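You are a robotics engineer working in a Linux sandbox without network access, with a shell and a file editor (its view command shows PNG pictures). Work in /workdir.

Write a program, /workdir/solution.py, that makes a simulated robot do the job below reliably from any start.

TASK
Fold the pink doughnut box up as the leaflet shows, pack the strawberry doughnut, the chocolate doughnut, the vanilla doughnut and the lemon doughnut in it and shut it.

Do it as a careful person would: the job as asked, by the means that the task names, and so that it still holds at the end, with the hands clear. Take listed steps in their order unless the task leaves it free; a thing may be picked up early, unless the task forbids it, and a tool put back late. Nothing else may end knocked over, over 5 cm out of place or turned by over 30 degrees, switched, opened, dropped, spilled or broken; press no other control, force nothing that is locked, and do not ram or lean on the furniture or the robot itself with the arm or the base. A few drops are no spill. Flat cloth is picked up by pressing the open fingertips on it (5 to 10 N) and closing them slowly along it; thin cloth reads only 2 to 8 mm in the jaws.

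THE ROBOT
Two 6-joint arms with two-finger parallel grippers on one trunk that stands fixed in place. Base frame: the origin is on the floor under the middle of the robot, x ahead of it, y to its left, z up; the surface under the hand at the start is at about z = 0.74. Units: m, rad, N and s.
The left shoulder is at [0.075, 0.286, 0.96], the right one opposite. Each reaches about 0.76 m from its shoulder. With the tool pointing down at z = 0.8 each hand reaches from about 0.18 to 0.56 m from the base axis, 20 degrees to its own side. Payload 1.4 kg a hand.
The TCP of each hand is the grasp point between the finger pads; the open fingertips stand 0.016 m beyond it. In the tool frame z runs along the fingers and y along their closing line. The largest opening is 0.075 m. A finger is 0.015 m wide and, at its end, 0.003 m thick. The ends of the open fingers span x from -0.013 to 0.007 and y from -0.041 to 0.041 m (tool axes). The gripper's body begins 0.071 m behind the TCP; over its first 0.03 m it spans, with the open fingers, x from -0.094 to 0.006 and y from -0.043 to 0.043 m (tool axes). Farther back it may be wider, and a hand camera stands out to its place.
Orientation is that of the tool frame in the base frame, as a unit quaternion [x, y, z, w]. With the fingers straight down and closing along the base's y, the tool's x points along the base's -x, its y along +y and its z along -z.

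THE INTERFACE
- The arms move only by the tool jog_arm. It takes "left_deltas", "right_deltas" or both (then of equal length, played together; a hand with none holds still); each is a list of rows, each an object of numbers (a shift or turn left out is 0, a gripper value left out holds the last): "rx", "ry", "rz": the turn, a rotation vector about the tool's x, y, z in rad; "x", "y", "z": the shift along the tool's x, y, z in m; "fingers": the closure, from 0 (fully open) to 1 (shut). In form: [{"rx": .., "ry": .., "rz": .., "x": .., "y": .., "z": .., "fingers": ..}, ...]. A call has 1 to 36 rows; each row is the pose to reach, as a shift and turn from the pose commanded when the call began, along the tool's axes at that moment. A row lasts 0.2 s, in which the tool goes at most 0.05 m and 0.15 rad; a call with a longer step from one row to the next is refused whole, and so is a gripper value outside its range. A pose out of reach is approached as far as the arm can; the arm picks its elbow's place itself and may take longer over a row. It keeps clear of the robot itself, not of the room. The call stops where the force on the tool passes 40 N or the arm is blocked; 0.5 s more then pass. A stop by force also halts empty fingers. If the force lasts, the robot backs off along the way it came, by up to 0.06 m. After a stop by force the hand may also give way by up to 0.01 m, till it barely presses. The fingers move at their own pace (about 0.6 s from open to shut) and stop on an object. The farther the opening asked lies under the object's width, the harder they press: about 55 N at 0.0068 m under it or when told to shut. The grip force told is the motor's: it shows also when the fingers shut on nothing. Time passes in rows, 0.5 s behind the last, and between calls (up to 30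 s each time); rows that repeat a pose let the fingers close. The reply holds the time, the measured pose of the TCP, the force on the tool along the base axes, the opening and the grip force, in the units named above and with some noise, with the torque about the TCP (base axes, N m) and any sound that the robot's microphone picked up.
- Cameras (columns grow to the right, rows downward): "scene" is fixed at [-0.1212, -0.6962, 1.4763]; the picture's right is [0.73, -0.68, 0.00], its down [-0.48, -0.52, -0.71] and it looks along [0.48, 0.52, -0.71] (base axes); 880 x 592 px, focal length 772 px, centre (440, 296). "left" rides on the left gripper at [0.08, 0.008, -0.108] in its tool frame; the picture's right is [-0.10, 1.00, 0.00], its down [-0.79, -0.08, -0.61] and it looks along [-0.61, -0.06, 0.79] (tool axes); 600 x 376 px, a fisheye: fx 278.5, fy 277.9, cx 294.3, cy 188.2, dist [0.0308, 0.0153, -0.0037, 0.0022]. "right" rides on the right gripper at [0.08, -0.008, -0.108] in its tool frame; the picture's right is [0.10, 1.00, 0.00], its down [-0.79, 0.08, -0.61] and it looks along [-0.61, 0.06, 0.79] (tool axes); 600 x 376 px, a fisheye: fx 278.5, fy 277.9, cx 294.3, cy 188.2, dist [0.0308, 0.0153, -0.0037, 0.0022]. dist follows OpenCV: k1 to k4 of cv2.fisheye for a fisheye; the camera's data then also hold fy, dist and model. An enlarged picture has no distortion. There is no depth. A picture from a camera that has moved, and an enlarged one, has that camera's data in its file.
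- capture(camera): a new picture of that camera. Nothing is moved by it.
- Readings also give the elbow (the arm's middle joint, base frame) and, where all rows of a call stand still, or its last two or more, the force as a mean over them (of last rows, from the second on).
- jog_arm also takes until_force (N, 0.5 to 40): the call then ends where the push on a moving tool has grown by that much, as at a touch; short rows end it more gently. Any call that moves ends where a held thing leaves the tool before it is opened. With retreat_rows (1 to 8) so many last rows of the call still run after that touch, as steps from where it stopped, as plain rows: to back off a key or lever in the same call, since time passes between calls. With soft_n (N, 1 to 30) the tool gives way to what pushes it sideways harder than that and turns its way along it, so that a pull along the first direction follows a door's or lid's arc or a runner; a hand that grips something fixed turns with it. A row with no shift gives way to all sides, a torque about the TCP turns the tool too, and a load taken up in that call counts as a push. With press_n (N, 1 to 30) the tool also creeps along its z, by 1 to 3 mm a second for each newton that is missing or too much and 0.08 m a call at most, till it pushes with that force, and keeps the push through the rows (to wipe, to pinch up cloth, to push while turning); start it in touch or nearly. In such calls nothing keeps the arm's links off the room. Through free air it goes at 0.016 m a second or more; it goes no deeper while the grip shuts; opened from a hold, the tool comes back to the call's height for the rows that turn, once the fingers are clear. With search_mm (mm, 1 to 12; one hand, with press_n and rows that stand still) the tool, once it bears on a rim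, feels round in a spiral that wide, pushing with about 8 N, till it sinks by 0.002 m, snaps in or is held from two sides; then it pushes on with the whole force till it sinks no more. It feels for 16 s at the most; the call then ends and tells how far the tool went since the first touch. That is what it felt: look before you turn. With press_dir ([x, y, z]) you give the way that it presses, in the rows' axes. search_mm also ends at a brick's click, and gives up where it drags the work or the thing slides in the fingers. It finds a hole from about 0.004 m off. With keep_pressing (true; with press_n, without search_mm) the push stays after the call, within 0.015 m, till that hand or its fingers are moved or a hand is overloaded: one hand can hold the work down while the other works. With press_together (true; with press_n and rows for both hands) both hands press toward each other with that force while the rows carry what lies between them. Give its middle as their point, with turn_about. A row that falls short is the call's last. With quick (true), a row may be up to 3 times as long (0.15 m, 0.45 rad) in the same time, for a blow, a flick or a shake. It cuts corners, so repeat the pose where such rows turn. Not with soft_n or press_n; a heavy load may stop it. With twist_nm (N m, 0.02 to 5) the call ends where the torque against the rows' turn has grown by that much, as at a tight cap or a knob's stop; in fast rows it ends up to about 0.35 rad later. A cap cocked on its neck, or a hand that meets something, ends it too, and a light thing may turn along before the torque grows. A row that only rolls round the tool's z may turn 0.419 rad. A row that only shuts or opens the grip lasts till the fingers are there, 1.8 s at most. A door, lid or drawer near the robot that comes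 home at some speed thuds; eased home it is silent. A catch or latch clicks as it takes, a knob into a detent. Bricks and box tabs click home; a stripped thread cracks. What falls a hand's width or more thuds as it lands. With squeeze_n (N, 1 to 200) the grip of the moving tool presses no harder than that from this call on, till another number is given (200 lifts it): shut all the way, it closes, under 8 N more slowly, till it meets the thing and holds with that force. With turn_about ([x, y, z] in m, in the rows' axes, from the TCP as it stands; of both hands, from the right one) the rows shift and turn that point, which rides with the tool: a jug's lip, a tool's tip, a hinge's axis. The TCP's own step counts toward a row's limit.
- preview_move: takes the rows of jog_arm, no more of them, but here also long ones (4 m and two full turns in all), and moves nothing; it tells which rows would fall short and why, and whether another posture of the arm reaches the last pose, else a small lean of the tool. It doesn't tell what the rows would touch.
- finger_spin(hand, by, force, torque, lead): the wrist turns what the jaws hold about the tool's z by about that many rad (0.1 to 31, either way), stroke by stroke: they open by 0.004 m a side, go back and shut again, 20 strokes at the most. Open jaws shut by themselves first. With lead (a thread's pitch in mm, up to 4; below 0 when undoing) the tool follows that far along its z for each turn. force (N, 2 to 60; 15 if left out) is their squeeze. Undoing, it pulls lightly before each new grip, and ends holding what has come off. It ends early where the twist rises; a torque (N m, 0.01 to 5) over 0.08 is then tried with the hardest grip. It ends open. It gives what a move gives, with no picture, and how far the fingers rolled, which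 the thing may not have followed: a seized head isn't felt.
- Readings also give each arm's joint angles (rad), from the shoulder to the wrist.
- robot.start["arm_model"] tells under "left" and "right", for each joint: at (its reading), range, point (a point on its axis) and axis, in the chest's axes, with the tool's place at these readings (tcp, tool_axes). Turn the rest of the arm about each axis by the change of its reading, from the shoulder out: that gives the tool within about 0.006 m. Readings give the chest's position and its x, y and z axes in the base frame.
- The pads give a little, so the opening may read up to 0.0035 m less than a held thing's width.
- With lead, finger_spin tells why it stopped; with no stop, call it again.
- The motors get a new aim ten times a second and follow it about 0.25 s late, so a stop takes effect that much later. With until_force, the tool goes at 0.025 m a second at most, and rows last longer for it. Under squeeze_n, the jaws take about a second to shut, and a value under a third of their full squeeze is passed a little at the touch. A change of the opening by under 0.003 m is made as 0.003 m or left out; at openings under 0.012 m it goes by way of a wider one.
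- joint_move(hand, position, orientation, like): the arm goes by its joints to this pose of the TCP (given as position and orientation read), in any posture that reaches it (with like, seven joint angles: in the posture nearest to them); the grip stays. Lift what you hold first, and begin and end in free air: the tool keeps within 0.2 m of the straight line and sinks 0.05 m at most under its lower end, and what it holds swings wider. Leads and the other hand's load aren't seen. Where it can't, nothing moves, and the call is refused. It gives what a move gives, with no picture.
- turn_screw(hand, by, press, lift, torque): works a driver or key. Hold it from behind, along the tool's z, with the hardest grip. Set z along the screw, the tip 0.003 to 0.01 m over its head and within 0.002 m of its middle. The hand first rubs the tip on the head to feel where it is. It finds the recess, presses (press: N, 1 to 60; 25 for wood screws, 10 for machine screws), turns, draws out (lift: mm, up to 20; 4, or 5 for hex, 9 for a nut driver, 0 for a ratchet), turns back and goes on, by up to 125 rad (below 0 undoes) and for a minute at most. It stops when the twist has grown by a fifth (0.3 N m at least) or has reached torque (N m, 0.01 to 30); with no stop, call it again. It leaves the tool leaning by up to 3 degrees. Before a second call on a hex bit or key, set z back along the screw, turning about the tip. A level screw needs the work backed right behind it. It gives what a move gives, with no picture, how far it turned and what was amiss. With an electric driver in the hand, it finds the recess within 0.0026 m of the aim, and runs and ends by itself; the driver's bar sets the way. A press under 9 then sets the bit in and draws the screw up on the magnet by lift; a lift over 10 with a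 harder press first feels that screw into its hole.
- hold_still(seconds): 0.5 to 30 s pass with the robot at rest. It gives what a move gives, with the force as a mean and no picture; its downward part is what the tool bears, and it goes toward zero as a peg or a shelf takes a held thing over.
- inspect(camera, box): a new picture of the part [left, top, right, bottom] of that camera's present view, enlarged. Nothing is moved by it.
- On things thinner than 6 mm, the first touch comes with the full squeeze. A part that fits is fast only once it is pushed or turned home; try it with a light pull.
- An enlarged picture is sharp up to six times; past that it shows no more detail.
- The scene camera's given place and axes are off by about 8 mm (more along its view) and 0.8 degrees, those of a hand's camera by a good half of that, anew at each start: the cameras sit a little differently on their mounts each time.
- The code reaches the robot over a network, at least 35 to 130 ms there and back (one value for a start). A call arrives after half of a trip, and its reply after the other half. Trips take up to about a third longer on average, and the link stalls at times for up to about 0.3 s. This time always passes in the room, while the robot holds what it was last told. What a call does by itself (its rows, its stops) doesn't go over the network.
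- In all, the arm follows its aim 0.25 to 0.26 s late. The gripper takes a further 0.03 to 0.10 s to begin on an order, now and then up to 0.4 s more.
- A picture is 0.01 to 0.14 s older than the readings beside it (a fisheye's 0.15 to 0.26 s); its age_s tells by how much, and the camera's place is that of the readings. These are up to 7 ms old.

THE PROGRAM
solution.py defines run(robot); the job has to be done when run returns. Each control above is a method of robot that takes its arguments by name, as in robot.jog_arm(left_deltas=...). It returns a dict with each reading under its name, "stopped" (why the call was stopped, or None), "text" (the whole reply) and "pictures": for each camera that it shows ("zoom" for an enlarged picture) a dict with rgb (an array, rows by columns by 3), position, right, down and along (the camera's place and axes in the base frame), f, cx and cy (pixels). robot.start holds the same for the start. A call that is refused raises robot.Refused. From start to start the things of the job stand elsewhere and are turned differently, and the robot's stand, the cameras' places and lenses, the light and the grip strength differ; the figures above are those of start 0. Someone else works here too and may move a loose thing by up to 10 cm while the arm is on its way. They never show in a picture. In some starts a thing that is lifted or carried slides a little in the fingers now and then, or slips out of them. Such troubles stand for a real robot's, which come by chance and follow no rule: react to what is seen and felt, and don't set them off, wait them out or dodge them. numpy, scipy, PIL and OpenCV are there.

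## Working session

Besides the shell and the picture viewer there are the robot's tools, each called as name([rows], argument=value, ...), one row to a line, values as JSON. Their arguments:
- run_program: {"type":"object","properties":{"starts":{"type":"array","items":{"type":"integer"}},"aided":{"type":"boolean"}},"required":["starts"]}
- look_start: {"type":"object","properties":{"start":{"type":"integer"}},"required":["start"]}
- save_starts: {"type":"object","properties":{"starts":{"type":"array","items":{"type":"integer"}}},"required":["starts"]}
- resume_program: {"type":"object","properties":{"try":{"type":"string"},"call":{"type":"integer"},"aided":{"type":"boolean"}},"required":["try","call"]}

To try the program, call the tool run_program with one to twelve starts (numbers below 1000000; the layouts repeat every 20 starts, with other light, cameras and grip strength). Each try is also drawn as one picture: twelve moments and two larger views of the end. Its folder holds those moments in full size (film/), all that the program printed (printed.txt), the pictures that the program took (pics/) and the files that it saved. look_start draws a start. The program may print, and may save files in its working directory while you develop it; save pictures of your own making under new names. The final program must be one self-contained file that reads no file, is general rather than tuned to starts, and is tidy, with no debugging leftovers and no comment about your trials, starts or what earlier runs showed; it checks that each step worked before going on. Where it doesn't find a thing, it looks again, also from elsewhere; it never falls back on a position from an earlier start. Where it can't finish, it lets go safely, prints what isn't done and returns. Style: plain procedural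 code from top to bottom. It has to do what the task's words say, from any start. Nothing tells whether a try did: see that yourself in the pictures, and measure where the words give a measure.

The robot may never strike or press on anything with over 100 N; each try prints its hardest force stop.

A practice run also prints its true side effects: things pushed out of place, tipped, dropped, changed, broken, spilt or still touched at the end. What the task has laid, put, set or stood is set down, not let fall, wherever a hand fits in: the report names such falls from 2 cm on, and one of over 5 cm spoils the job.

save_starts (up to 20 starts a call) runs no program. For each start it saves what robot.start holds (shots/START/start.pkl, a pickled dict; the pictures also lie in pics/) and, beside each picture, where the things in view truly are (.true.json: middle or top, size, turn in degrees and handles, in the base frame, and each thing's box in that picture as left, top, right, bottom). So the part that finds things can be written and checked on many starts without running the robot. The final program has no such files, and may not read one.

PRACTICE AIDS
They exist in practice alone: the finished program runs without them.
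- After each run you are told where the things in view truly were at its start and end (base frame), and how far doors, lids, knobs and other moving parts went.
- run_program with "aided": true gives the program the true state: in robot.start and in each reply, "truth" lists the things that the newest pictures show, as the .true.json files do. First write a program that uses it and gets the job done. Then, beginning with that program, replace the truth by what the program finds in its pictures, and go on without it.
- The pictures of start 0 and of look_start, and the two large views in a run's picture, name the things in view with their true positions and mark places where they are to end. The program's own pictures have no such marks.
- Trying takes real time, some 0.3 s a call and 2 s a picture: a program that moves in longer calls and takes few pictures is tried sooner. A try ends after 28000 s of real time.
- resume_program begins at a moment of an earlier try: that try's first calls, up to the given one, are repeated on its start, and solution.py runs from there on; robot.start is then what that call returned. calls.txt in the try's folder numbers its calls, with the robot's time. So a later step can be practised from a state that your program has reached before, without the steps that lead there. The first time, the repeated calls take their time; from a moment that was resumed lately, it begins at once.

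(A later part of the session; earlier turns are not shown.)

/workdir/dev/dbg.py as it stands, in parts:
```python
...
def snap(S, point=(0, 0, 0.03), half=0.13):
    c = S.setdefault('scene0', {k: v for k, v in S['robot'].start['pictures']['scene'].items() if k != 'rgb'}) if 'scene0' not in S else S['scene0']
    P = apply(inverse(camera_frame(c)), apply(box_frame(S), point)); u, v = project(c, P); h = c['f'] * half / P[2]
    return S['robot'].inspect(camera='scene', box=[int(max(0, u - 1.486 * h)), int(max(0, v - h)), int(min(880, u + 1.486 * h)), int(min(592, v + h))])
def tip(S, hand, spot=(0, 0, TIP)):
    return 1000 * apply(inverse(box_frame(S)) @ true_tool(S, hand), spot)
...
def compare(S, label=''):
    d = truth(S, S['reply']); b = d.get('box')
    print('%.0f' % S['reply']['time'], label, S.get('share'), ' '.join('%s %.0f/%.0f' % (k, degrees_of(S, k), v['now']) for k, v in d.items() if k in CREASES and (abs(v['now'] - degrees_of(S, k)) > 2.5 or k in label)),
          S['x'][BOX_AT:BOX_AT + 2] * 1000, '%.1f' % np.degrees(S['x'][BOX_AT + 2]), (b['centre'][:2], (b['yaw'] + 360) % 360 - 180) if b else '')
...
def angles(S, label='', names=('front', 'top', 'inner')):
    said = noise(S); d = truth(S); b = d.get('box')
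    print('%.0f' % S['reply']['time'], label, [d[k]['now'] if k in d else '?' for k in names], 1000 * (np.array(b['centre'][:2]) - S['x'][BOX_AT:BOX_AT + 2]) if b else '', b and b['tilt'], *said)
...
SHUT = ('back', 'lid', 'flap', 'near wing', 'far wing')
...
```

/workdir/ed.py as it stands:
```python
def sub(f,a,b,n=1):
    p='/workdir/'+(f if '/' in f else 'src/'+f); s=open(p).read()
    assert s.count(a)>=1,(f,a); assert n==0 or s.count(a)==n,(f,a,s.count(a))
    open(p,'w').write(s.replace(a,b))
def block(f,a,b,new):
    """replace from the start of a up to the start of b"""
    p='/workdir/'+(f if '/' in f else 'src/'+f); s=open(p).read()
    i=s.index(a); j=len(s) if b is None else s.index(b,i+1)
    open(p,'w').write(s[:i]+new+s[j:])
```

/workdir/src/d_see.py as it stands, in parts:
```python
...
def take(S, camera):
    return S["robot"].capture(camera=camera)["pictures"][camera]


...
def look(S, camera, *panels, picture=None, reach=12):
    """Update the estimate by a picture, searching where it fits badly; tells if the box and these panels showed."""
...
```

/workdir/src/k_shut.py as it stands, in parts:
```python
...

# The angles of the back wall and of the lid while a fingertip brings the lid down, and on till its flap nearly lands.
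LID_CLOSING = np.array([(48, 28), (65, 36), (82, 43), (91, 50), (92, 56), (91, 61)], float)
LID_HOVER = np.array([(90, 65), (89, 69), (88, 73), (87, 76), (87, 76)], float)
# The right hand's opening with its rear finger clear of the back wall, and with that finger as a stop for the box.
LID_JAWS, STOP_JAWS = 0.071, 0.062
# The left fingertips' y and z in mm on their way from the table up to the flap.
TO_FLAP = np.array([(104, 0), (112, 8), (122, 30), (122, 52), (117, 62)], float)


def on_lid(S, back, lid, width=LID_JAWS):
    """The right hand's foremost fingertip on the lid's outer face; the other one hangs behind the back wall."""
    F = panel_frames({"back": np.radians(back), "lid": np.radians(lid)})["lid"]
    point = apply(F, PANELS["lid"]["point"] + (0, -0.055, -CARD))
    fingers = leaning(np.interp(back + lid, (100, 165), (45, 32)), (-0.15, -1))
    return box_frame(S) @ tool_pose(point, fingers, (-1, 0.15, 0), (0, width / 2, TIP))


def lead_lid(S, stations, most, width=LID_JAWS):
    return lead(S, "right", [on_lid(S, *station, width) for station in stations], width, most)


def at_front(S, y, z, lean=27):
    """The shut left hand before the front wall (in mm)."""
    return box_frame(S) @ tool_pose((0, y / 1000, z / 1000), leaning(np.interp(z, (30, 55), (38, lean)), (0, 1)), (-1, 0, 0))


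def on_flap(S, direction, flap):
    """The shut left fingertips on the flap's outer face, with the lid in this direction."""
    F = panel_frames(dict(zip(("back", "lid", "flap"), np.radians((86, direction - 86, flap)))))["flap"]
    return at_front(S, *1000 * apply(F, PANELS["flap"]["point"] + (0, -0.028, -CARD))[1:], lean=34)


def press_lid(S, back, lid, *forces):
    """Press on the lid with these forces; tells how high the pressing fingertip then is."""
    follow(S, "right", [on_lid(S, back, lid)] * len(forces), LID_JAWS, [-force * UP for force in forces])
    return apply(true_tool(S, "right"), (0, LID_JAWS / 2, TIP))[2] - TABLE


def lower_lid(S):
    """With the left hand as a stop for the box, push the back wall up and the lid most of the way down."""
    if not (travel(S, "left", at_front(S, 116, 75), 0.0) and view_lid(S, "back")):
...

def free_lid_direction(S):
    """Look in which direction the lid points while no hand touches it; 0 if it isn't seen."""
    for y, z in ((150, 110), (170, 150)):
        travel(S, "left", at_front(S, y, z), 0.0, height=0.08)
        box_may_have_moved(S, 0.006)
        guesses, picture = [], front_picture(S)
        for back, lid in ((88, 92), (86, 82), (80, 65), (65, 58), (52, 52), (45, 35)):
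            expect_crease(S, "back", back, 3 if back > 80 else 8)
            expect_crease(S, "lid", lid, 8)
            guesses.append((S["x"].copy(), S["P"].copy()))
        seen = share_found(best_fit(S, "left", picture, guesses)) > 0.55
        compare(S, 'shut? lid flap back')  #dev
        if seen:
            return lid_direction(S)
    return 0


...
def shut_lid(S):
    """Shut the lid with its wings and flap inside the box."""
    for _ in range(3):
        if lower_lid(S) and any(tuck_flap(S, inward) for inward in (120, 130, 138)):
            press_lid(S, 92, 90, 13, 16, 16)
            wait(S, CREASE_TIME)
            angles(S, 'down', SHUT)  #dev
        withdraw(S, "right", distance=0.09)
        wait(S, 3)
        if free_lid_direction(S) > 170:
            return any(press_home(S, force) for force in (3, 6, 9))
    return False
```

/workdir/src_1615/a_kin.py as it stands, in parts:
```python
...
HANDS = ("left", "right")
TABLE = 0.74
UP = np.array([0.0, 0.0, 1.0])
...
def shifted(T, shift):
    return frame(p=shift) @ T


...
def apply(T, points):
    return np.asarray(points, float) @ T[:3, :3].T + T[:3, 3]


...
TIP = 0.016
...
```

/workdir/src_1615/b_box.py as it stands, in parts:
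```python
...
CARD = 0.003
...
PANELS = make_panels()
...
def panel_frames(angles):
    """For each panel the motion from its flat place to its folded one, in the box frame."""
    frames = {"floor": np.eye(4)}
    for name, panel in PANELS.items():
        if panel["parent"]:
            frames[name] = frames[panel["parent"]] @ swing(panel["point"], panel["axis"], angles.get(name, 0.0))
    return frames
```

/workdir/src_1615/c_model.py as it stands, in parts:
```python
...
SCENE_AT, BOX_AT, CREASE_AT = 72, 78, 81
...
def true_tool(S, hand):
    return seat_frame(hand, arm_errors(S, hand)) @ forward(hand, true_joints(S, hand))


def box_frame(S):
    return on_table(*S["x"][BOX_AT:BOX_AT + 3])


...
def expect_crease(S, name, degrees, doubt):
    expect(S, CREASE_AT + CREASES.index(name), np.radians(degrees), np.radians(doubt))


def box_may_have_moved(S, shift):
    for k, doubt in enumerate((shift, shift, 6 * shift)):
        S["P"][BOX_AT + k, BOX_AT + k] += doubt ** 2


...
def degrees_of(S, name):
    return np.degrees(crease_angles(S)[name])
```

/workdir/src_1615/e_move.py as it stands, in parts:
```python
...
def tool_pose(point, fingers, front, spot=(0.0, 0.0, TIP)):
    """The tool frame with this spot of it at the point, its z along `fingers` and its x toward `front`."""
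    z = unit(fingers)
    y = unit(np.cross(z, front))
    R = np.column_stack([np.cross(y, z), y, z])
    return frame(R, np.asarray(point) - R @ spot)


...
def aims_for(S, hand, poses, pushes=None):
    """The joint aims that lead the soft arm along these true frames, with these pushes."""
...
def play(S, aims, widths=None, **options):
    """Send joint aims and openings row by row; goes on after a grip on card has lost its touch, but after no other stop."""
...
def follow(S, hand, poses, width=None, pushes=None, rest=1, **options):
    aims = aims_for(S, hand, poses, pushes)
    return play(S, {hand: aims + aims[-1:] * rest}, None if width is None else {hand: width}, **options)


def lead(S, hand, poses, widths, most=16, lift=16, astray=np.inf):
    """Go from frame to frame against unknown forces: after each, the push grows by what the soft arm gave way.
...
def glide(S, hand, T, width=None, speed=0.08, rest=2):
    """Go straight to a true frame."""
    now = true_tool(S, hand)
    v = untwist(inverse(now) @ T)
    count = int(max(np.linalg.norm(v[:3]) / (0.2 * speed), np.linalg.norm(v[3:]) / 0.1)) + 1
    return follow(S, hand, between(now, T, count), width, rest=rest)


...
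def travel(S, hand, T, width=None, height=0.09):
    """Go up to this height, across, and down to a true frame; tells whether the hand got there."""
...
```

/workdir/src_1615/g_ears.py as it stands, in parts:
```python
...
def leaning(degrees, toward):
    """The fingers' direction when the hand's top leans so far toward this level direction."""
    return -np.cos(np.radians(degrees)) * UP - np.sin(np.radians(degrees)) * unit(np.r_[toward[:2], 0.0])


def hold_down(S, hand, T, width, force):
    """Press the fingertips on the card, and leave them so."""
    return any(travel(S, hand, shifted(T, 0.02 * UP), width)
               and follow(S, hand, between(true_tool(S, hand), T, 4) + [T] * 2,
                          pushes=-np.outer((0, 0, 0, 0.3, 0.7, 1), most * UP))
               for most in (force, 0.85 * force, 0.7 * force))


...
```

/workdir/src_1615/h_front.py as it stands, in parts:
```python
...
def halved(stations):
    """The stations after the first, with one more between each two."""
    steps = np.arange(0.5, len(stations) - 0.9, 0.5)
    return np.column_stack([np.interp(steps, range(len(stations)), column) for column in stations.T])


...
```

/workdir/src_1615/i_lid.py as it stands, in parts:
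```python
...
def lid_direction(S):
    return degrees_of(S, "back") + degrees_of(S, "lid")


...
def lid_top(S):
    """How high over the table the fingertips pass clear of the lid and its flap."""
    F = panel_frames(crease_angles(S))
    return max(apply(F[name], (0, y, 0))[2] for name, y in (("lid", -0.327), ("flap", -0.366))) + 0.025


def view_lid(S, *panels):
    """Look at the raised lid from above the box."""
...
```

View /workdir/m.png

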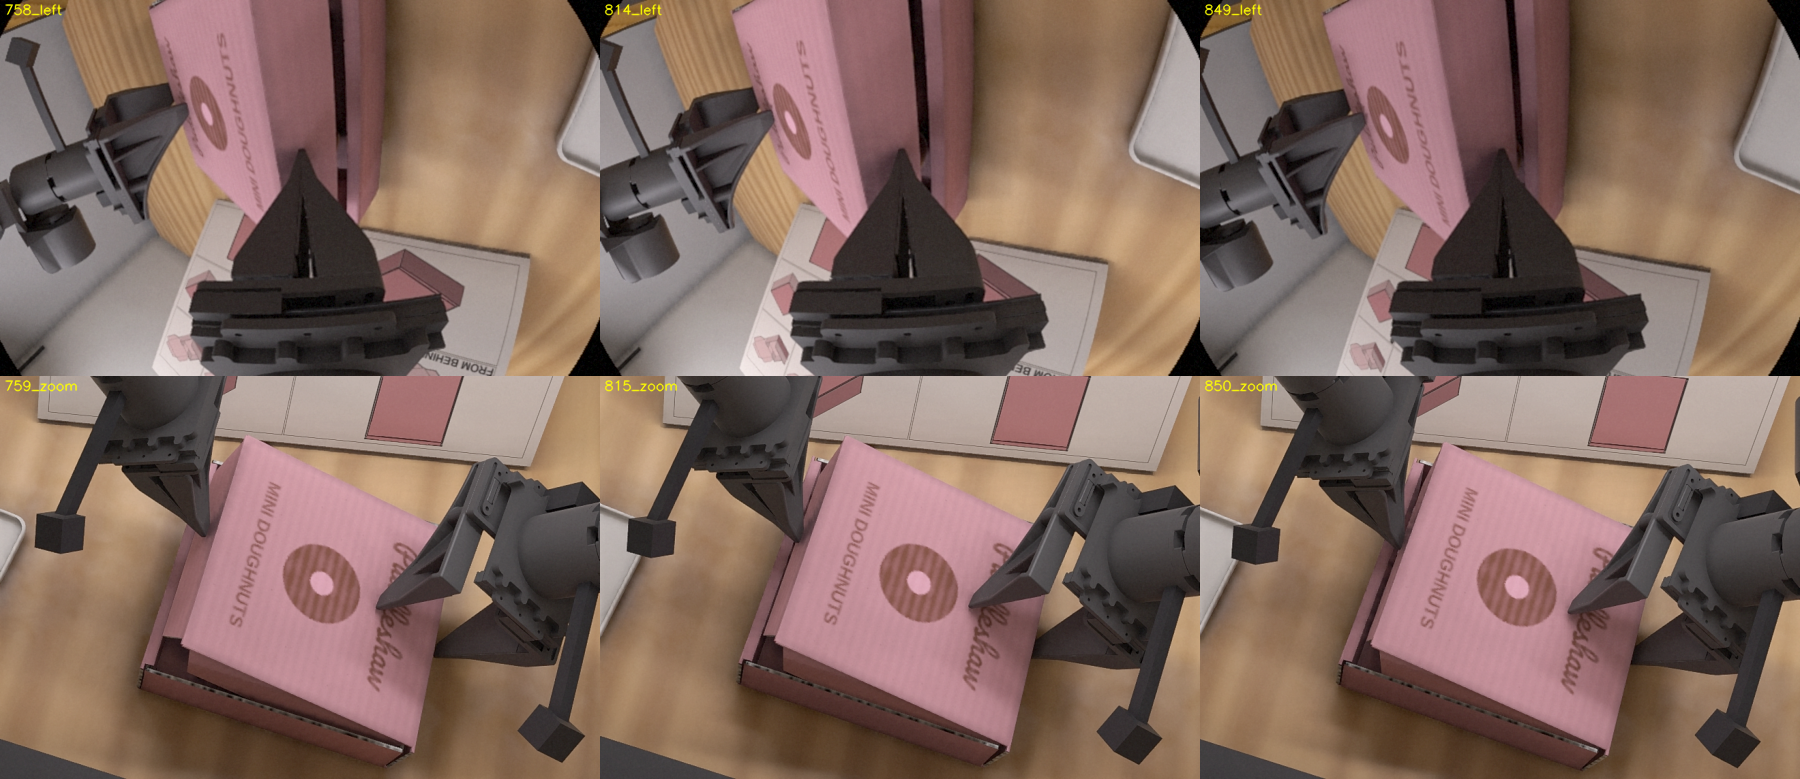

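```bash
cd /workdir && cat > a.py <<'E'
from ed import *
block('k_shut.py', '# The angles of the back wall and of the lid while', 'def free_lid_direction(S):', '''# The angles of the back wall and of the lid while a fingertip brings the lid down, and on till its flap nearly lands.
LID_CLOSING = np.array([(48, 28), (65, 36), (82, 43), (91, 50), (92, 56), (91, 61)], float)
LID_HOVER = np.array([(87, 64), (88, 68), (88, 71), (88, 73), (88, 73)], float)
# The right hand's opening with its rear finger clear of the back wall, and with that finger as a stop for the box.
LID_JAWS, STOP_JAWS = 0.071, 0.059
# The left fingertips' y and z in mm on their way from the table up to the flap.
TO_FLAP = np.array([(104, 0), (112, 8), (122, 30), (122, 52), (117, 62)], float)


def on_lid(S, back, lid, width=LID_JAWS):
    """The right hand's foremost fingertip on the lid's outer face; the other one hangs behind the back wall."""
    F = panel_frames({"back": np.radians(back), "lid": np.radians(lid)})["lid"]
    point = apply(F, PANELS["lid"]["point"] + (0, -0.055, -CARD))
    fingers = leaning(np.interp(back + lid, (100, 165), (45, 32)), (-0.15, -1))
    return shifted(box_frame(S) @ tool_pose(point, fingers, (-1, 0.15, 0), (0, width / 2, TIP)), S["slip"])


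def foremost_tip(S, T):
    return apply(T, (0, S["width"]["right"] / 2, TIP))


def lead_lid(S, stations, most, width=LID_JAWS):
    return lead(S, "right", [on_lid(S, *station, width) for station in stations], width, most)


def at_front(S, y, z, lean=27):
    """The shut left hand before the front wall (in mm)."""
    fingers = leaning(np.interp(z, (30, 55), (38, lean)), (0, 1))
    return box_frame(S) @ tool_pose((0, y / 1000, z / 1000), fingers, (-1, 0, 0))


def press_lid(S, back, lid, *forces):
    """Press on the lid with these forces; tells how high the pressing fingertip then is."""
    follow(S, "right", [on_lid(S, back, lid)] * len(forces), LID_JAWS, [-force * UP for force in forces])
    return foremost_tip(S, true_tool(S, "right"))[2] - TABLE


def front_picture(S):
    """A picture from before the box; the dark parts of its upper middle are shadows."""
    return {**take(S, "left"), "free of robot": np.s_[:135, 190:500]}


def lower_lid(S):
    """With the left hand as a stop for the box, push the back wall up and the lid most of the way down."""
    if not (travel(S, "left", at_front(S, 116, 75), 0.0) and view_lid(S, "back")):
        return False
    box_may_have_moved(S, 0.003)
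    if not look(S, "left", picture=front_picture(S)):
        return False
    S["slip"] = np.zeros(3)
    first = on_lid(S, degrees_of(S, "back") - 12, degrees_of(S, "lid") - 5)
    if not (hold_down(S, "left", at_front(S, *TO_FLAP[0]), 0.0, 15)
            and travel(S, "right", shifted(first, -0.09 * box_frame(S)[:3, 1]), LID_JAWS, height=lid_top(S))
            and glide(S, "right", first, rest=0) and lead_lid(S, halved(LID_CLOSING), 6)):
        return False
    S["x"][BOX_AT:BOX_AT + 2] += 0.006 * box_frame(S)[:2, 1]
    return follow(S, "left", [at_front(S, *station) for station in TO_FLAP], rest=2)


def see_lid(S, back, lid):
    """Measure the held lid, which stands at about these angles, and how far the fingertip has slipped on it."""
    for name, degrees, doubt in (("back", back, 2), ("lid", lid, 4), ("flap", degrees_of(S, "flap"), 3)):
        expect_crease(S, name, degrees, doubt)
    box_may_have_moved(S, 0.004)
    seen = look(S, "left", "lid", picture=front_picture(S))
    compare(S, 'lid flap back')  #dev
    meant = on_lid(S, degrees_of(S, "back"), degrees_of(S, "lid"), S["width"]["right"])
    most = np.array([0.015, 0.015, 0.007])
    S["slip"] = np.clip(S["slip"] + foremost_tip(S, true_tool(S, "right")) - foremost_tip(S, meant), -most, most)
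    print('slip', 1000 * S['slip'])  #dev
    return seen and lid_direction(S) > 130


def tuck_flap(S, depth):
    """Push the flap's edge in over the front wall, the left fingertips going to this y in mm, and let it slide off them
    into the box under the right hand's push; tells if it went in."""
    if not (see_lid(S, 84, 63) and lead_lid(S, LID_HOVER, 7) and see_lid(S, *LID_HOVER[-1])
            and lead_lid(S, LID_HOVER[-2:], 7, STOP_JAWS) and see_lid(S, *LID_HOVER[-1])):
        return False
    glide(S, "left", at_front(S, 108, 60, 34), rest=1)
    lead(S, "left", [at_front(S, y, 59, 34) for y in np.r_[np.linspace(100, depth, 6), depth]], 0.0, most=6)
    angles(S, 'tucked', SHUT); print(tip(S, 'right', (0, STOP_JAWS / 2, TIP)), tip(S, 'right', (0, -STOP_JAWS / 2, TIP)), S['push']['right'], tip(S, 'left'), S['push']['left']); take(S, 'left'); snap(S, (0, 0, 0.05), 0.15)  #dev
    down, out = np.clip((np.arange(1, 19) - np.c_[[0, 6]]) / np.c_[[6, 12]], 0, 1)
    ways = {"right": [on_lid(S, 88, 73 + 15 * share, STOP_JAWS) for share in down],
            "left": [at_front(S, depth + share * (90 - depth), 59, 34) for share in out]}
    pushes = {"right": S["push"]["right"] - np.outer(7 * down, UP), "left": np.outer(1 - out, S["push"]["left"])}
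    play(S, {hand: aims_for(S, hand, ways[hand], pushes[hand]) for hand in HANDS})
    angles(S, 'lowered', SHUT); print(tip(S, 'right', (0, STOP_JAWS / 2, TIP)), tip(S, 'left'))  #dev
    follow(S, "left", [at_front(S, *station) for station in ((102, 62), (117, 62))], rest=2)
    sank = press_lid(S, 89, 91, 9, 11, 11) < 0.0525
    angles(S, 'in %s' % sank, SHUT); print(tip(S, 'right', (0, LID_JAWS / 2, TIP)), tip(S, 'left'))  #dev
    if not sank:
        lead_lid(S, LID_HOVER[::-1], 3)
    return sank


''')
sub('k_shut.py', 'tuck_flap(S, inward) for inward in (120, 130, 138)', 'tuck_flap(S, depth) for depth in (65, 58, 52)')
E
python3 a.py; dev/res.sh 076_start115 8
```

```text
call 660
```

resume_program(try="076_start115", call=660, aided=true)

```text
start 115: the program ran to its end; ended at 1069 s after 67 calls; force stops 0; side effects: none; picture: runs/078_start115/film.png
truly, at the start (base frame, m): pink doughnut box middle [0.303, -0.067, 0.741], turned 160.0 degrees; strawberry doughnut middle [0.249, 0.295, 0.755], turned 175.0 degrees; pink doughnut box inside top [0.302, -0.069, 0.743], turned 160.0 degrees; chocolate doughnut middle [0.24, 0.21, 0.755], turned -115.0 degrees; vanilla doughnut middle [0.334, 0.287, 0.754], turned -45.0 degrees; lemon doughnut middle [0.326, 0.202, 0.755], turned 25.0 degrees; doughnut tray middle [0.287, 0.248, 0.745], turned -95.0 degrees; pink doughnut box right side middle [0.194, -0.028, 0.741], turned to 0.0 degrees (shut 90.0, open 0.0); pink doughnut box front wall middle [0.344, 0.047, 0.741], turned to -0.0 degrees (shut 90.0, open 0.0); pink doughnut box right front ear middle [0.235, 0.087, 0.741], turned to -0.0 degrees (shut 90.0, open 0.0); pink doughnut box wall top middle [0.353,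 0.072, 0.741], turned to 0.0 degrees (shut 90.0, open 0.0); pink doughnut box back wall middle [0.262, -0.181, 0.741], turned to 0.0 degrees (shut 90.0, open 0.0); pink doughnut box inner wall middle [0.362, 0.098, 0.741], turned to 0.0 degrees (shut 90.0, open 0.0); pink doughnut box left side middle [0.412, -0.106, 0.741], turned to 0.0 degrees (shut 90.0, open 0.0); pink doughnut box right back ear middle [0.154, -0.141, 0.741], turned to 0.0 degrees (shut 90.0, open 0.0); pink doughnut box left front ear middle [0.453, 0.009, 0.741], turned to -0.0 degrees (shut 90.0, open 0.0)
truly, at the end (base frame, m): pink doughnut box middle [0.354, -0.09, 0.741], turned -180.0 degrees; pink doughnut box inside top [0.354, -0.092, 0.743], turned -180.0 degrees; doughnut tray middle [0.288, 0.248, 0.745], turned -96.0 degrees; pink doughnut box wall top middle [0.353, 0.004, 0.79], turned to 78.8 degrees (shut 90.0, open 0.0); pink doughnut box front wall middle [0.353, 0.007, 0.766], turned to 89.5 degrees (shut 90.0, open 0.0); pink doughnut box inner wall middle [0.353, 0.0, 0.767], turned to 100.2 degrees (shut 90.0, open 0.0); pink doughnut box right front ear middle [0.291, 0.003, 0.766], turned to 89.6 degrees (shut 90.0, open 0.0); pink doughnut box lid flap middle [0.353, -0.005, 0.763], turned to 85.2 degrees (shut 90.0, open 0.0); pink doughnut box back wall middle [0.355, -0.188, 0.766], turned to 87.5 degrees (shut 90.0, open 0.0); pink doughnut box right back ear middle [0.29, -0.184, 0.766], turned to 89.6 degrees (shut 90.0, open 0.0); doughnut box leaflet middle [0.602, -0.012, 0.873], turned -79.0 degrees; pink doughnut box lid middle [0.354, -0.097, 0.786], turned to 94.5 degrees (shut 90.0, open 0.0); pink doughnut box right side middle [0.262, -0.09,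 0.766], turned to 89.6 degrees (shut 90.0, open 0.0); pink doughnut box right lid wing middle [0.267, -0.095, 0.767], turned to 89.7 degrees (shut 90.0, open 0.0); pink doughnut box left side middle [0.446, -0.089, 0.766], turned to 89.6 degrees (shut 90.0, open 0.0); pink doughnut box left lid wing middle [0.441, -0.094, 0.767], turned to 88.8 degrees (shut 90.0, open 0.0)
truly, parts that move: pink doughnut box right side turns from 90 (shut) to 0 (open) degrees: 0 at the start, 0 to 89.6 on the way, 89.6 at the end; pink doughnut box front wall turns from 90 (shut) to 0 (open) degrees: -0 at the start, -0 to 89.5 on the way, 89.5 at the end; pink doughnut box right front ear turns from 90 (shut) to 0 (open) degrees: -0 at the start, -0 to 89.6 on the way, 89.6 at the end; pink doughnut box wall top turns from 90 (shut) to 0 (open) degrees: 0 at the start, 0 to 78.8 on the way, 78.8 at the end; pink doughnut box back wall turns from 90 (shut) to 0 (open) degrees: 0 at the start, 0 to 88.9 on the way, 87.5 at the end; pink doughnut box inner wall turns from 90 (shut) to 0 (open) degrees: 0 at the start, 0 to 100.2 on the way, 100.2 at the end; pink doughnut box left side turns from 90 (shut) to 0 (open) degrees: 0 at the start, 0 to 89.6 on the way, 89.6 at the end; pink doughnut box right back ear turns from 90 (shut) to 0 (open) degrees: 0 at the start, 0 to 89.9 on the way, 89.6 at the end
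988 lid back back near 0.94 190/192 211/222 lid 34/35 [356.5 -90.7] 0.5 ([0.356, -0.097], 1.0)
1009 lid flap back near lid 0.86 44/55 back 83/84 flap 72/73 lid 68/67 [354.3 -84.9] -0.1 ([0.354, -0.091], 0.0)
slip [ 3.3 -2.8 -3.1]
1017 lid flap back near 0.90 64/74 back 91/88 flap 72/73 lid 72/74 [356.3 -86.9] -0.3 ([0.354, -0.091], 0.0)
slip [ 1.6 -4.  -2.7]
1019 lid flap back near 0.92 71/80 back 90/87 flap 72/73 lid 75/77 [356.4 -87.1] -0.1 ([0.354, -0.091], 0.0)
slip [ 0.9 -8.1 -3.7]
1026 tucked [88.9, 72.6, 111.1, 89.9, 89.0] [-2.4 -3.9] 0 head pan, tilt: [0.3, 1.148]
[  0.8 -51.5  64.8] [  -6.7 -100.8   33.3] [ 0.9  1.5 -3.9] [-0.4 66.4 58.8] [ 0.5 -2.2 -0.8]
1030 lowered [87.5, 94.4, 85.4, 89.7, '?'] [-2.4 -3.9] 0 head pan, tilt: [0.3, 1.148]
[  0.9 -50.6  48.3] [-0.4 89.6 55.1]
1033 in True [87.5, 94.6, 85.2, 89.7, '?'] [-2.4 -2.9] 0 head pan, tilt: [0.3, 1.148]
[  2.9 -49.   48.3] [ -3.8 115.9  62.7]
1040 down [87.7, 94.4, 85.4, 89.7, '?'] [-2.4 -2.9] 0 head pan, tilt: [0.3, 1.148]
1047 shut? lid flap back near 0.92 71/80 back 91/88 flap 72/85 lid 93/94 [352.6 -85.2] 0.2 ([0.354, -0.09], 0.0)
1054 home [87.5, 94.5, 85.2, 89.7, 88.8] [ 1.4 -4.8] 0 head pan, tilt: [0.3, 1.148]
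[-3.  57.3 44.1]
1058 shut? lid flap back near 0.92 71/80 back 92/88 flap 72/85 lid 91/94 [351.9 -85.4] -0.2 ([0.354, -0.09], 0.0)
1058 STEP 8 True ['?', '?', 89.6, 89.6, 89.6, '?', 89.5, 78.8, 100.2, 87.5, 94.5, 89.7, '?', 85.2] [ 2.1 -4.6] 0 head pan, tilt: [0.3, 1.148]
1069 END ['?', '?', 89.6, 89.6, 89.6, '?', 89.5, 78.8, 100.2, 87.5, '?', '?', '?', 85.2] [ 2.1 -4.6] 0 head pan, tilt: [0.3, 1.148]
ALERTS []
8:ok@721/1060s/cpu9
```

```bash
cd /workdir && cp -r src src_1850 && cat dev/final.sh && dev/final.sh && wc -l solution.py && python -c "import ast;ast.parse(open('solution.py').read())" && grep -n "truth\|#dev\|pickle" solution.py | head
```

```text
#!/bin/sh
cd /workdir; cat src/[a-y]_*.py | grep -v '#dev$' > solution.py; python3 -c "import solution"; wc -l solution.py
2102 solution.py
2102 solution.py
```

run_program(starts=[110,101,103])

```text
start 110: the program ran to its end; ended at 559 s after 306 calls; force stops 0; side effects: none; picture: runs/079_start110/film.png
truly, at the start (base frame, m): pink doughnut box middle [0.305, -0.088, 0.741], turned 159.0 degrees; strawberry doughnut middle [0.348, 0.33, 0.755], turned 155.0 degrees; pink doughnut box inside top [0.304, -0.09, 0.743], turned 159.0 degrees; chocolate doughnut middle [0.311, 0.253, 0.755], turned -135.0 degrees; vanilla doughnut middle [0.425, 0.293, 0.754], turned -65.0 degrees; lemon doughnut middle [0.388, 0.216, 0.755], turned 5.0 degrees; pink doughnut box right front ear middle [0.241, 0.068, 0.741], turned to -0.0 degrees (shut 90.0, open 0.0); pink doughnut box front wall middle [0.349, 0.024, 0.741], turned to -0.0 degrees (shut 90.0, open 0.0); pink doughnut box right side middle [0.197, -0.047, 0.741], turned to 0.0 degrees (shut 90.0, open 0.0); pink doughnut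 box wall top middle [0.358, 0.05, 0.741], turned to 0.0 degrees (shut 90.0, open 0.0); pink doughnut box inner wall middle [0.368, 0.075, 0.741], turned to 0.0 degrees (shut 90.0, open 0.0); doughnut tray middle [0.368, 0.273, 0.745], turned -115.0 degrees; pink doughnut box left front ear middle [0.457, -0.016, 0.741], turned to -0.0 degrees (shut 90.0, open 0.0); pink doughnut box left side middle [0.413, -0.13, 0.741], turned to -0.0 degrees (shut 90.0, open 0.0); pink doughnut box right back ear middle [0.154, -0.159, 0.741], turned to 0.0 degrees (shut 90.0, open 0.0); pink doughnut box back wall middle [0.261, -0.201, 0.741], turned to 0.0 degrees (shut 90.0, open 0.0)
truly, at the end (base frame, m): pink doughnut box middle [0.353, -0.122, 0.742], turned -179.0 degrees; strawberry doughnut middle [0.348, 0.33, 0.755], turned 155.0 degrees; pink doughnut box inside top [0.353, -0.124, 0.743], turned -179.0 degrees; chocolate doughnut middle [0.311, 0.253, 0.755], turned -135.0 degrees; vanilla doughnut middle [0.425, 0.293, 0.754], turned -65.0 degrees; lemon doughnut middle [0.388, 0.216, 0.755], turned 5.0 degrees; doughnut tray middle [0.368, 0.273, 0.745], turned -115.0 degrees; pink doughnut box lid flap middle [0.358, -0.47, 0.742], turned to 0.0 degrees (shut 90.0, open 0.0); pink doughnut box lid middle [0.357, -0.359, 0.742], turned to -0.0 degrees (shut 90.0, open 0.0); pink doughnut box right lid wing middle [0.251, -0.363, 0.742], turned to 0.3 degrees (shut 90.0, open 0.0); pink doughnut box left lid wing middle [0.463, -0.36, 0.742], turned to 0.5 degrees (shut 90.0, open 0.0); pink doughnut box wall top middle [0.352, -0.029, 0.79], turned to 82.3 degrees (shut 90.0, open 0.0); pink doughnut box front wall middle [0.352, -0.025, 0.766], turned to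 89.5 degrees (shut 90.0, open 0.0); pink doughnut box inner wall middle [0.352, -0.033, 0.767], turned to 96.7 degrees (shut 90.0, open 0.0); pink doughnut box right front ear middle [0.289, -0.03, 0.766], turned to 89.6 degrees (shut 90.0, open 0.0); pink doughnut box back wall middle [0.355, -0.243, 0.742], turned to 0.0 degrees (shut 90.0, open 0.0)
truly, parts that move: pink doughnut box right front ear turns from 90 (shut) to 0 (open) degrees: -0 at the start, -10.5 to 153.8 on the way, 89.6 at the end; pink doughnut box front wall turns from 90 (shut) to 0 (open) degrees: -0 at the start, -1.4 to 91.4 on the way, 89.5 at the end; pink doughnut box right side turns from 90 (shut) to 0 (open) degrees: 0 at the start, 0 to 141.1 on the way, 89 at the end; pink doughnut box wall top turns from 90 (shut) to 0 (open) degrees: 0 at the start, -0.4 to 83.5 on the way, 82.3 at the end; pink doughnut box inner wall turns from 90 (shut) to 0 (open) degrees: 0 at the start, 0 to 123.3 on the way, 96.7 at the end; pink doughnut box left front ear turns from 90 (shut) to 0 (open) degrees: -0 at the start, -13.4 to 154.1 on the way, 89.6 at the end; pink doughnut box left side turns from 90 (shut) to 0 (open) degrees: -0 at the start, -0 to 142.4 on the way, 89 at the end; pink doughnut box right back ear turns from 90 (shut) to 0 (open) degrees: 0 at the start, -10.8 to 153.9 on the way, 89.6 at the end
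Not done: fold the back wall up; fold the lid's wings and flap in; stand the box ready; pack the doughnuts; shut the lid

start 101: the program ran to its end; ended at 1022 s after 543 calls; force stops 1, the hardest at 40 N; side effects: none; picture: runs/079_start101/film.png
truly, at the start (base frame, m): pink doughnut box middle [0.357, -0.261, 0.741], turned -177.0 degrees; strawberry doughnut middle [0.368, 0.134, 0.755], turned -179.0 degrees; pink doughnut box inside top [0.357, -0.263, 0.743], turned -177.0 degrees; chocolate doughnut middle [0.37, 0.049, 0.755], turned -109.0 degrees; vanilla doughnut middle [0.454, 0.137, 0.754], turned -39.0 degrees; lemon doughnut middle [0.456, 0.051, 0.755], turned 31.0 degrees; pink doughnut box front wall middle [0.35, -0.14, 0.741], turned to -0.0 degrees (shut 90.0, open 0.0); pink doughnut box wall top middle [0.349, -0.113, 0.741], turned to 0.0 degrees (shut 90.0, open 0.0); doughnut tray middle [0.412, 0.093, 0.745], turned -89.0 degrees; pink doughnut box inner wall middle [0.347, -0.086, 0.741], turned to 0.0 degrees (shut 90.0, open 0.0); pink doughnut box right front ear middle [0.235, -0.145, 0.741], turned to -0.0 degrees (shut 90.0, open 0.0); pink doughnut box right side middle [0.242, -0.268, 0.741], turned to 0.0 degrees (shut 90.0, open 0.0); pink doughnut box left front ear middle [0.465, -0.132, 0.741], turned to -0.0 degrees (shut 90.0, open 0.0); pink doughnut box left side middle [0.473, -0.254, 0.741], turned to 0.0 degrees (shut 90.0, open 0.0); pink doughnut box back wall middle [0.365, -0.381, 0.741], turned to 0.0 degrees (shut 90.0, open 0.0); pink doughnut box right back ear middle [0.249, -0.388, 0.741], turned to 0.0 degrees (shut 90.0, open 0.0)
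truly, at the end (base frame, m): pink doughnut box middle [0.35, -0.125, 0.741], turned 178.0 degrees; pink doughnut box inside top [0.35, -0.127, 0.743], turned 178.0 degrees; doughnut tray middle [0.412, 0.093, 0.745], turned -89.0 degrees; pink doughnut box back wall middle [0.347, -0.223, 0.766], turned to 87.7 degrees (shut 90.0, open 0.0); pink doughnut box wall top middle [0.352, -0.032, 0.79], turned to 84.0 degrees (shut 90.0, open 0.0); pink doughnut box right back ear middle [0.283, -0.217, 0.766], turned to 89.4 degrees (shut 90.0, open 0.0); pink doughnut box front wall middle [0.353, -0.028, 0.766], turned to 89.4 degrees (shut 90.0, open 0.0); pink doughnut box right front ear middle [0.29, -0.03, 0.766], turned to 89.6 degrees (shut 90.0, open 0.0); pink doughnut box inner wall middle [0.352, -0.036, 0.767], turned to 95.1 degrees (shut 90.0, open 0.0); pink doughnut box lid flap middle [0.352, -0.04, 0.763], turned to 85.5 degrees (shut 90.0, open 0.0); pink doughnut box lid middle [0.35, -0.132, 0.786], turned to 94.3 degrees (shut 90.0, open 0.0); pink doughnut box right lid wing middle [0.262, -0.127, 0.767], turned to 89.0 degrees (shut 90.0, open 0.0); pink doughnut box right side middle [0.258, -0.123, 0.766], turned to 89.6 degrees (shut 90.0, open 0.0); pink doughnut box left side middle [0.442, -0.128, 0.766], turned to 89.6 degrees (shut 90.0, open 0.0)
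truly, parts that move: pink doughnut box front wall turns from 90 (shut) to 0 (open) degrees: -0 at the start, -1.4 to 92 on the way, 89.4 at the end; pink doughnut box wall top turns from 90 (shut) to 0 (open) degrees: 0 at the start, -0.7 to 89.3 on the way, 84 at the end; pink doughnut box inner wall turns from 90 (shut) to 0 (open) degrees: 0 at the start, 0 to 123.4 on the way, 95.1 at the end; pink doughnut box right front ear turns from 90 (shut) to 0 (open) degrees: -0 at the start, -4.8 to 153.8 on the way, 89.6 at the end; pink doughnut box right side turns from 90 (shut) to 0 (open) degrees: 0 at the start, 0 to 137.8 on the way, 89.6 at the end; pink doughnut box left front ear turns from 90 (shut) to 0 (open) degrees: -0 at the start, -13.3 to 153.6 on the way, 89.6 at the end; pink doughnut box left side turns from 90 (shut) to 0 (open) degrees: 0 at the start, 0 to 142.4 on the way, 89.6 at the end; pink doughnut box back wall turns from 90 (shut) to 0 (open) degrees: 0 at the start, -0.2 to 90.5 on the way, 87.7 at the end

start 103: the program ran to its end; ended at 970 s after 499 calls; force stops 0; side effects: none; picture: runs/079_start103/film.png
truly, at the start (base frame, m): pink doughnut box middle [0.372, -0.25, 0.741], turned 176.0 degrees; strawberry doughnut middle [0.36, 0.137, 0.755], turned -177.0 degrees; pink doughnut box inside top [0.371, -0.251, 0.743], turned 176.0 degrees; chocolate doughnut middle [0.364, 0.052, 0.755], turned -107.0 degrees; vanilla doughnut middle [0.446, 0.141, 0.754], turned -37.0 degrees; lemon doughnut middle [0.45, 0.056, 0.755], turned 33.0 degrees; pink doughnut box front wall middle [0.379, -0.129, 0.741], turned to -0.0 degrees (shut 90.0, open 0.0); pink doughnut box wall top middle [0.381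, -0.102, 0.741], turned to 0.0 degrees (shut 90.0, open 0.0); pink doughnut box inner wall middle [0.383, -0.075, 0.741], turned to 0.0 degrees (shut 90.0, open 0.0); pink doughnut box right front ear middle [0.264, -0.12, 0.741], turned to -0.0 degrees (shut 90.0, open 0.0); pink doughnut box left front ear middle [0.495, -0.135, 0.741], turned to -0.0 degrees (shut 90.0, open 0.0); pink doughnut box right side middle [0.256, -0.242, 0.741], turned to 0.0 degrees (shut 90.0, open 0.0); pink doughnut box left side middle [0.487, -0.257, 0.741], turned to 0.0 degrees (shut 90.0, open 0.0); doughnut tray middle [0.405, 0.097, 0.745], turned -87.0 degrees; pink doughnut box back wall middle [0.364, -0.37, 0.741], turned to 0.0 degrees (shut 90.0, open 0.0); pink doughnut box right back ear middle [0.248, -0.362, 0.741], turned to 0.0 degrees (shut 90.0, open 0.0)
truly, at the end (base frame, m): pink doughnut box middle [0.354, -0.127, 0.741], turned -180.0 degrees; pink doughnut box inside top [0.354, -0.128, 0.743], turned -180.0 degrees; doughnut tray middle [0.405, 0.097, 0.745], turned -87.0 degrees; pink doughnut box back wall middle [0.355, -0.224, 0.766], turned to 87.8 degrees (shut 90.0, open 0.0); pink doughnut box right back ear middle [0.29, -0.22, 0.766], turned to 89.8 degrees (shut 90.0, open 0.0); pink doughnut box wall top middle [0.354, -0.033, 0.79], turned to 74.9 degrees (shut 90.0, open 0.0); pink doughnut box front wall middle [0.354, -0.03, 0.766], turned to 89.6 degrees (shut 90.0, open 0.0); pink doughnut box inner wall middle [0.354, -0.037, 0.768], turned to 103.9 degrees (shut 90.0, open 0.0); pink doughnut box right front ear middle [0.292, -0.033, 0.766], turned to 89.6 degrees (shut 90.0, open 0.0); pink doughnut box lid flap middle [0.354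, -0.041, 0.765], turned to 86.1 degrees (shut 90.0, open 0.0); pink doughnut box lid middle [0.354, -0.133, 0.787], turned to 93.8 degrees (shut 90.0, open 0.0); pink doughnut box right lid wing middle [0.267, -0.131, 0.768], turned to 88.9 degrees (shut 90.0, open 0.0); pink doughnut box right side middle [0.263, -0.127, 0.766], turned to 89.5 degrees (shut 90.0, open 0.0); pink doughnut box left side middle [0.446, -0.126, 0.766], turned to 89.5 degrees (shut 90.0, open 0.0)
truly, parts that move: pink doughnut box front wall turns from 90 (shut) to 0 (open) degrees: -0 at the start, -0.7 to 91.1 on the way, 89.6 at the end; pink doughnut box wall top turns from 90 (shut) to 0 (open) degrees: 0 at the start, -0.3 to 81.6 on the way, 74.9 at the end; pink doughnut box inner wall turns from 90 (shut) to 0 (open) degrees: 0 at the start, 0 to 124.6 on the way, 103.9 at the end; pink doughnut box right front ear turns from 90 (shut) to 0 (open) degrees: -0 at the start, -0.1 to 153.7 on the way, 89.6 at the end; pink doughnut box left front ear turns from 90 (shut) to 0 (open) degrees: -0 at the start, -14.1 to 153.5 on the way, 89.6 at the end; pink doughnut box right side turns from 90 (shut) to 0 (open) degrees: 0 at the start, 0 to 134.3 on the way, 89.5 at the end; pink doughnut box left side turns from 90 (shut) to 0 (open) degrees: 0 at the start, 0 to 142.7 on the way, 89.5 at the end; pink doughnut box back wall turns from 90 (shut) to 0 (open) degrees: 0 at the start, -0.7 to 90.5 on the way, 87.8 at the end
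```

```bash
cd /workdir && cp solution.py final_079.py && cat runs/079_start110/printed.txt; tail -30 runs/079_start110/calls.txt | cut -c1-260; ls runs/079_start110/pics | tail -12; grep -n -i "stop" runs/079_start101/calls.txt | cut -c1-260 | head
```

```text
Not done: fold the back wall up; fold the lid's wings and flap in; stand the box ready; pack the doughnuts; shut the lid
277 512.8 s jog_arm
278 513.8 s jog_arm
279 514.8 s jog_arm
280 516.8 s jog_arm
281 518.7 s jog_arm
282 520.3 s jog_arm
283 521.7 s jog_arm
284 526.3 s jog_arm
285 528.4 s jog_arm
286 529.2 s joint_move
287 531.4 s jog_arm
288 533.6 s jog_arm
289 534.5 s jog_arm
290 535.3 s jog_arm
291 536.3 s jog_arm
292 537.1 s joint_move
293 539.1 s jog_arm
294 540.0 s jog_arm
295 541.0 s jog_arm
296 541.8 s joint_move
297 543.8 s jog_arm
298 544.7 s jog_arm
299 545.5 s jog_arm
300 546.4 s jog_arm
301 547.4 s jog_arm
302 548.2 s joint_move
303 550.1 s jog_arm
304 553.5 s jog_arm
305 555.3 s jog_arm
306 558.8 s jog_arm
233_right.json
233_right.png
242_right.json
242_right.png
254_right.json
254_right.png
261_left.json
261_left.png
300_right.json
300_right.png
321_right.json
321_right.png
```

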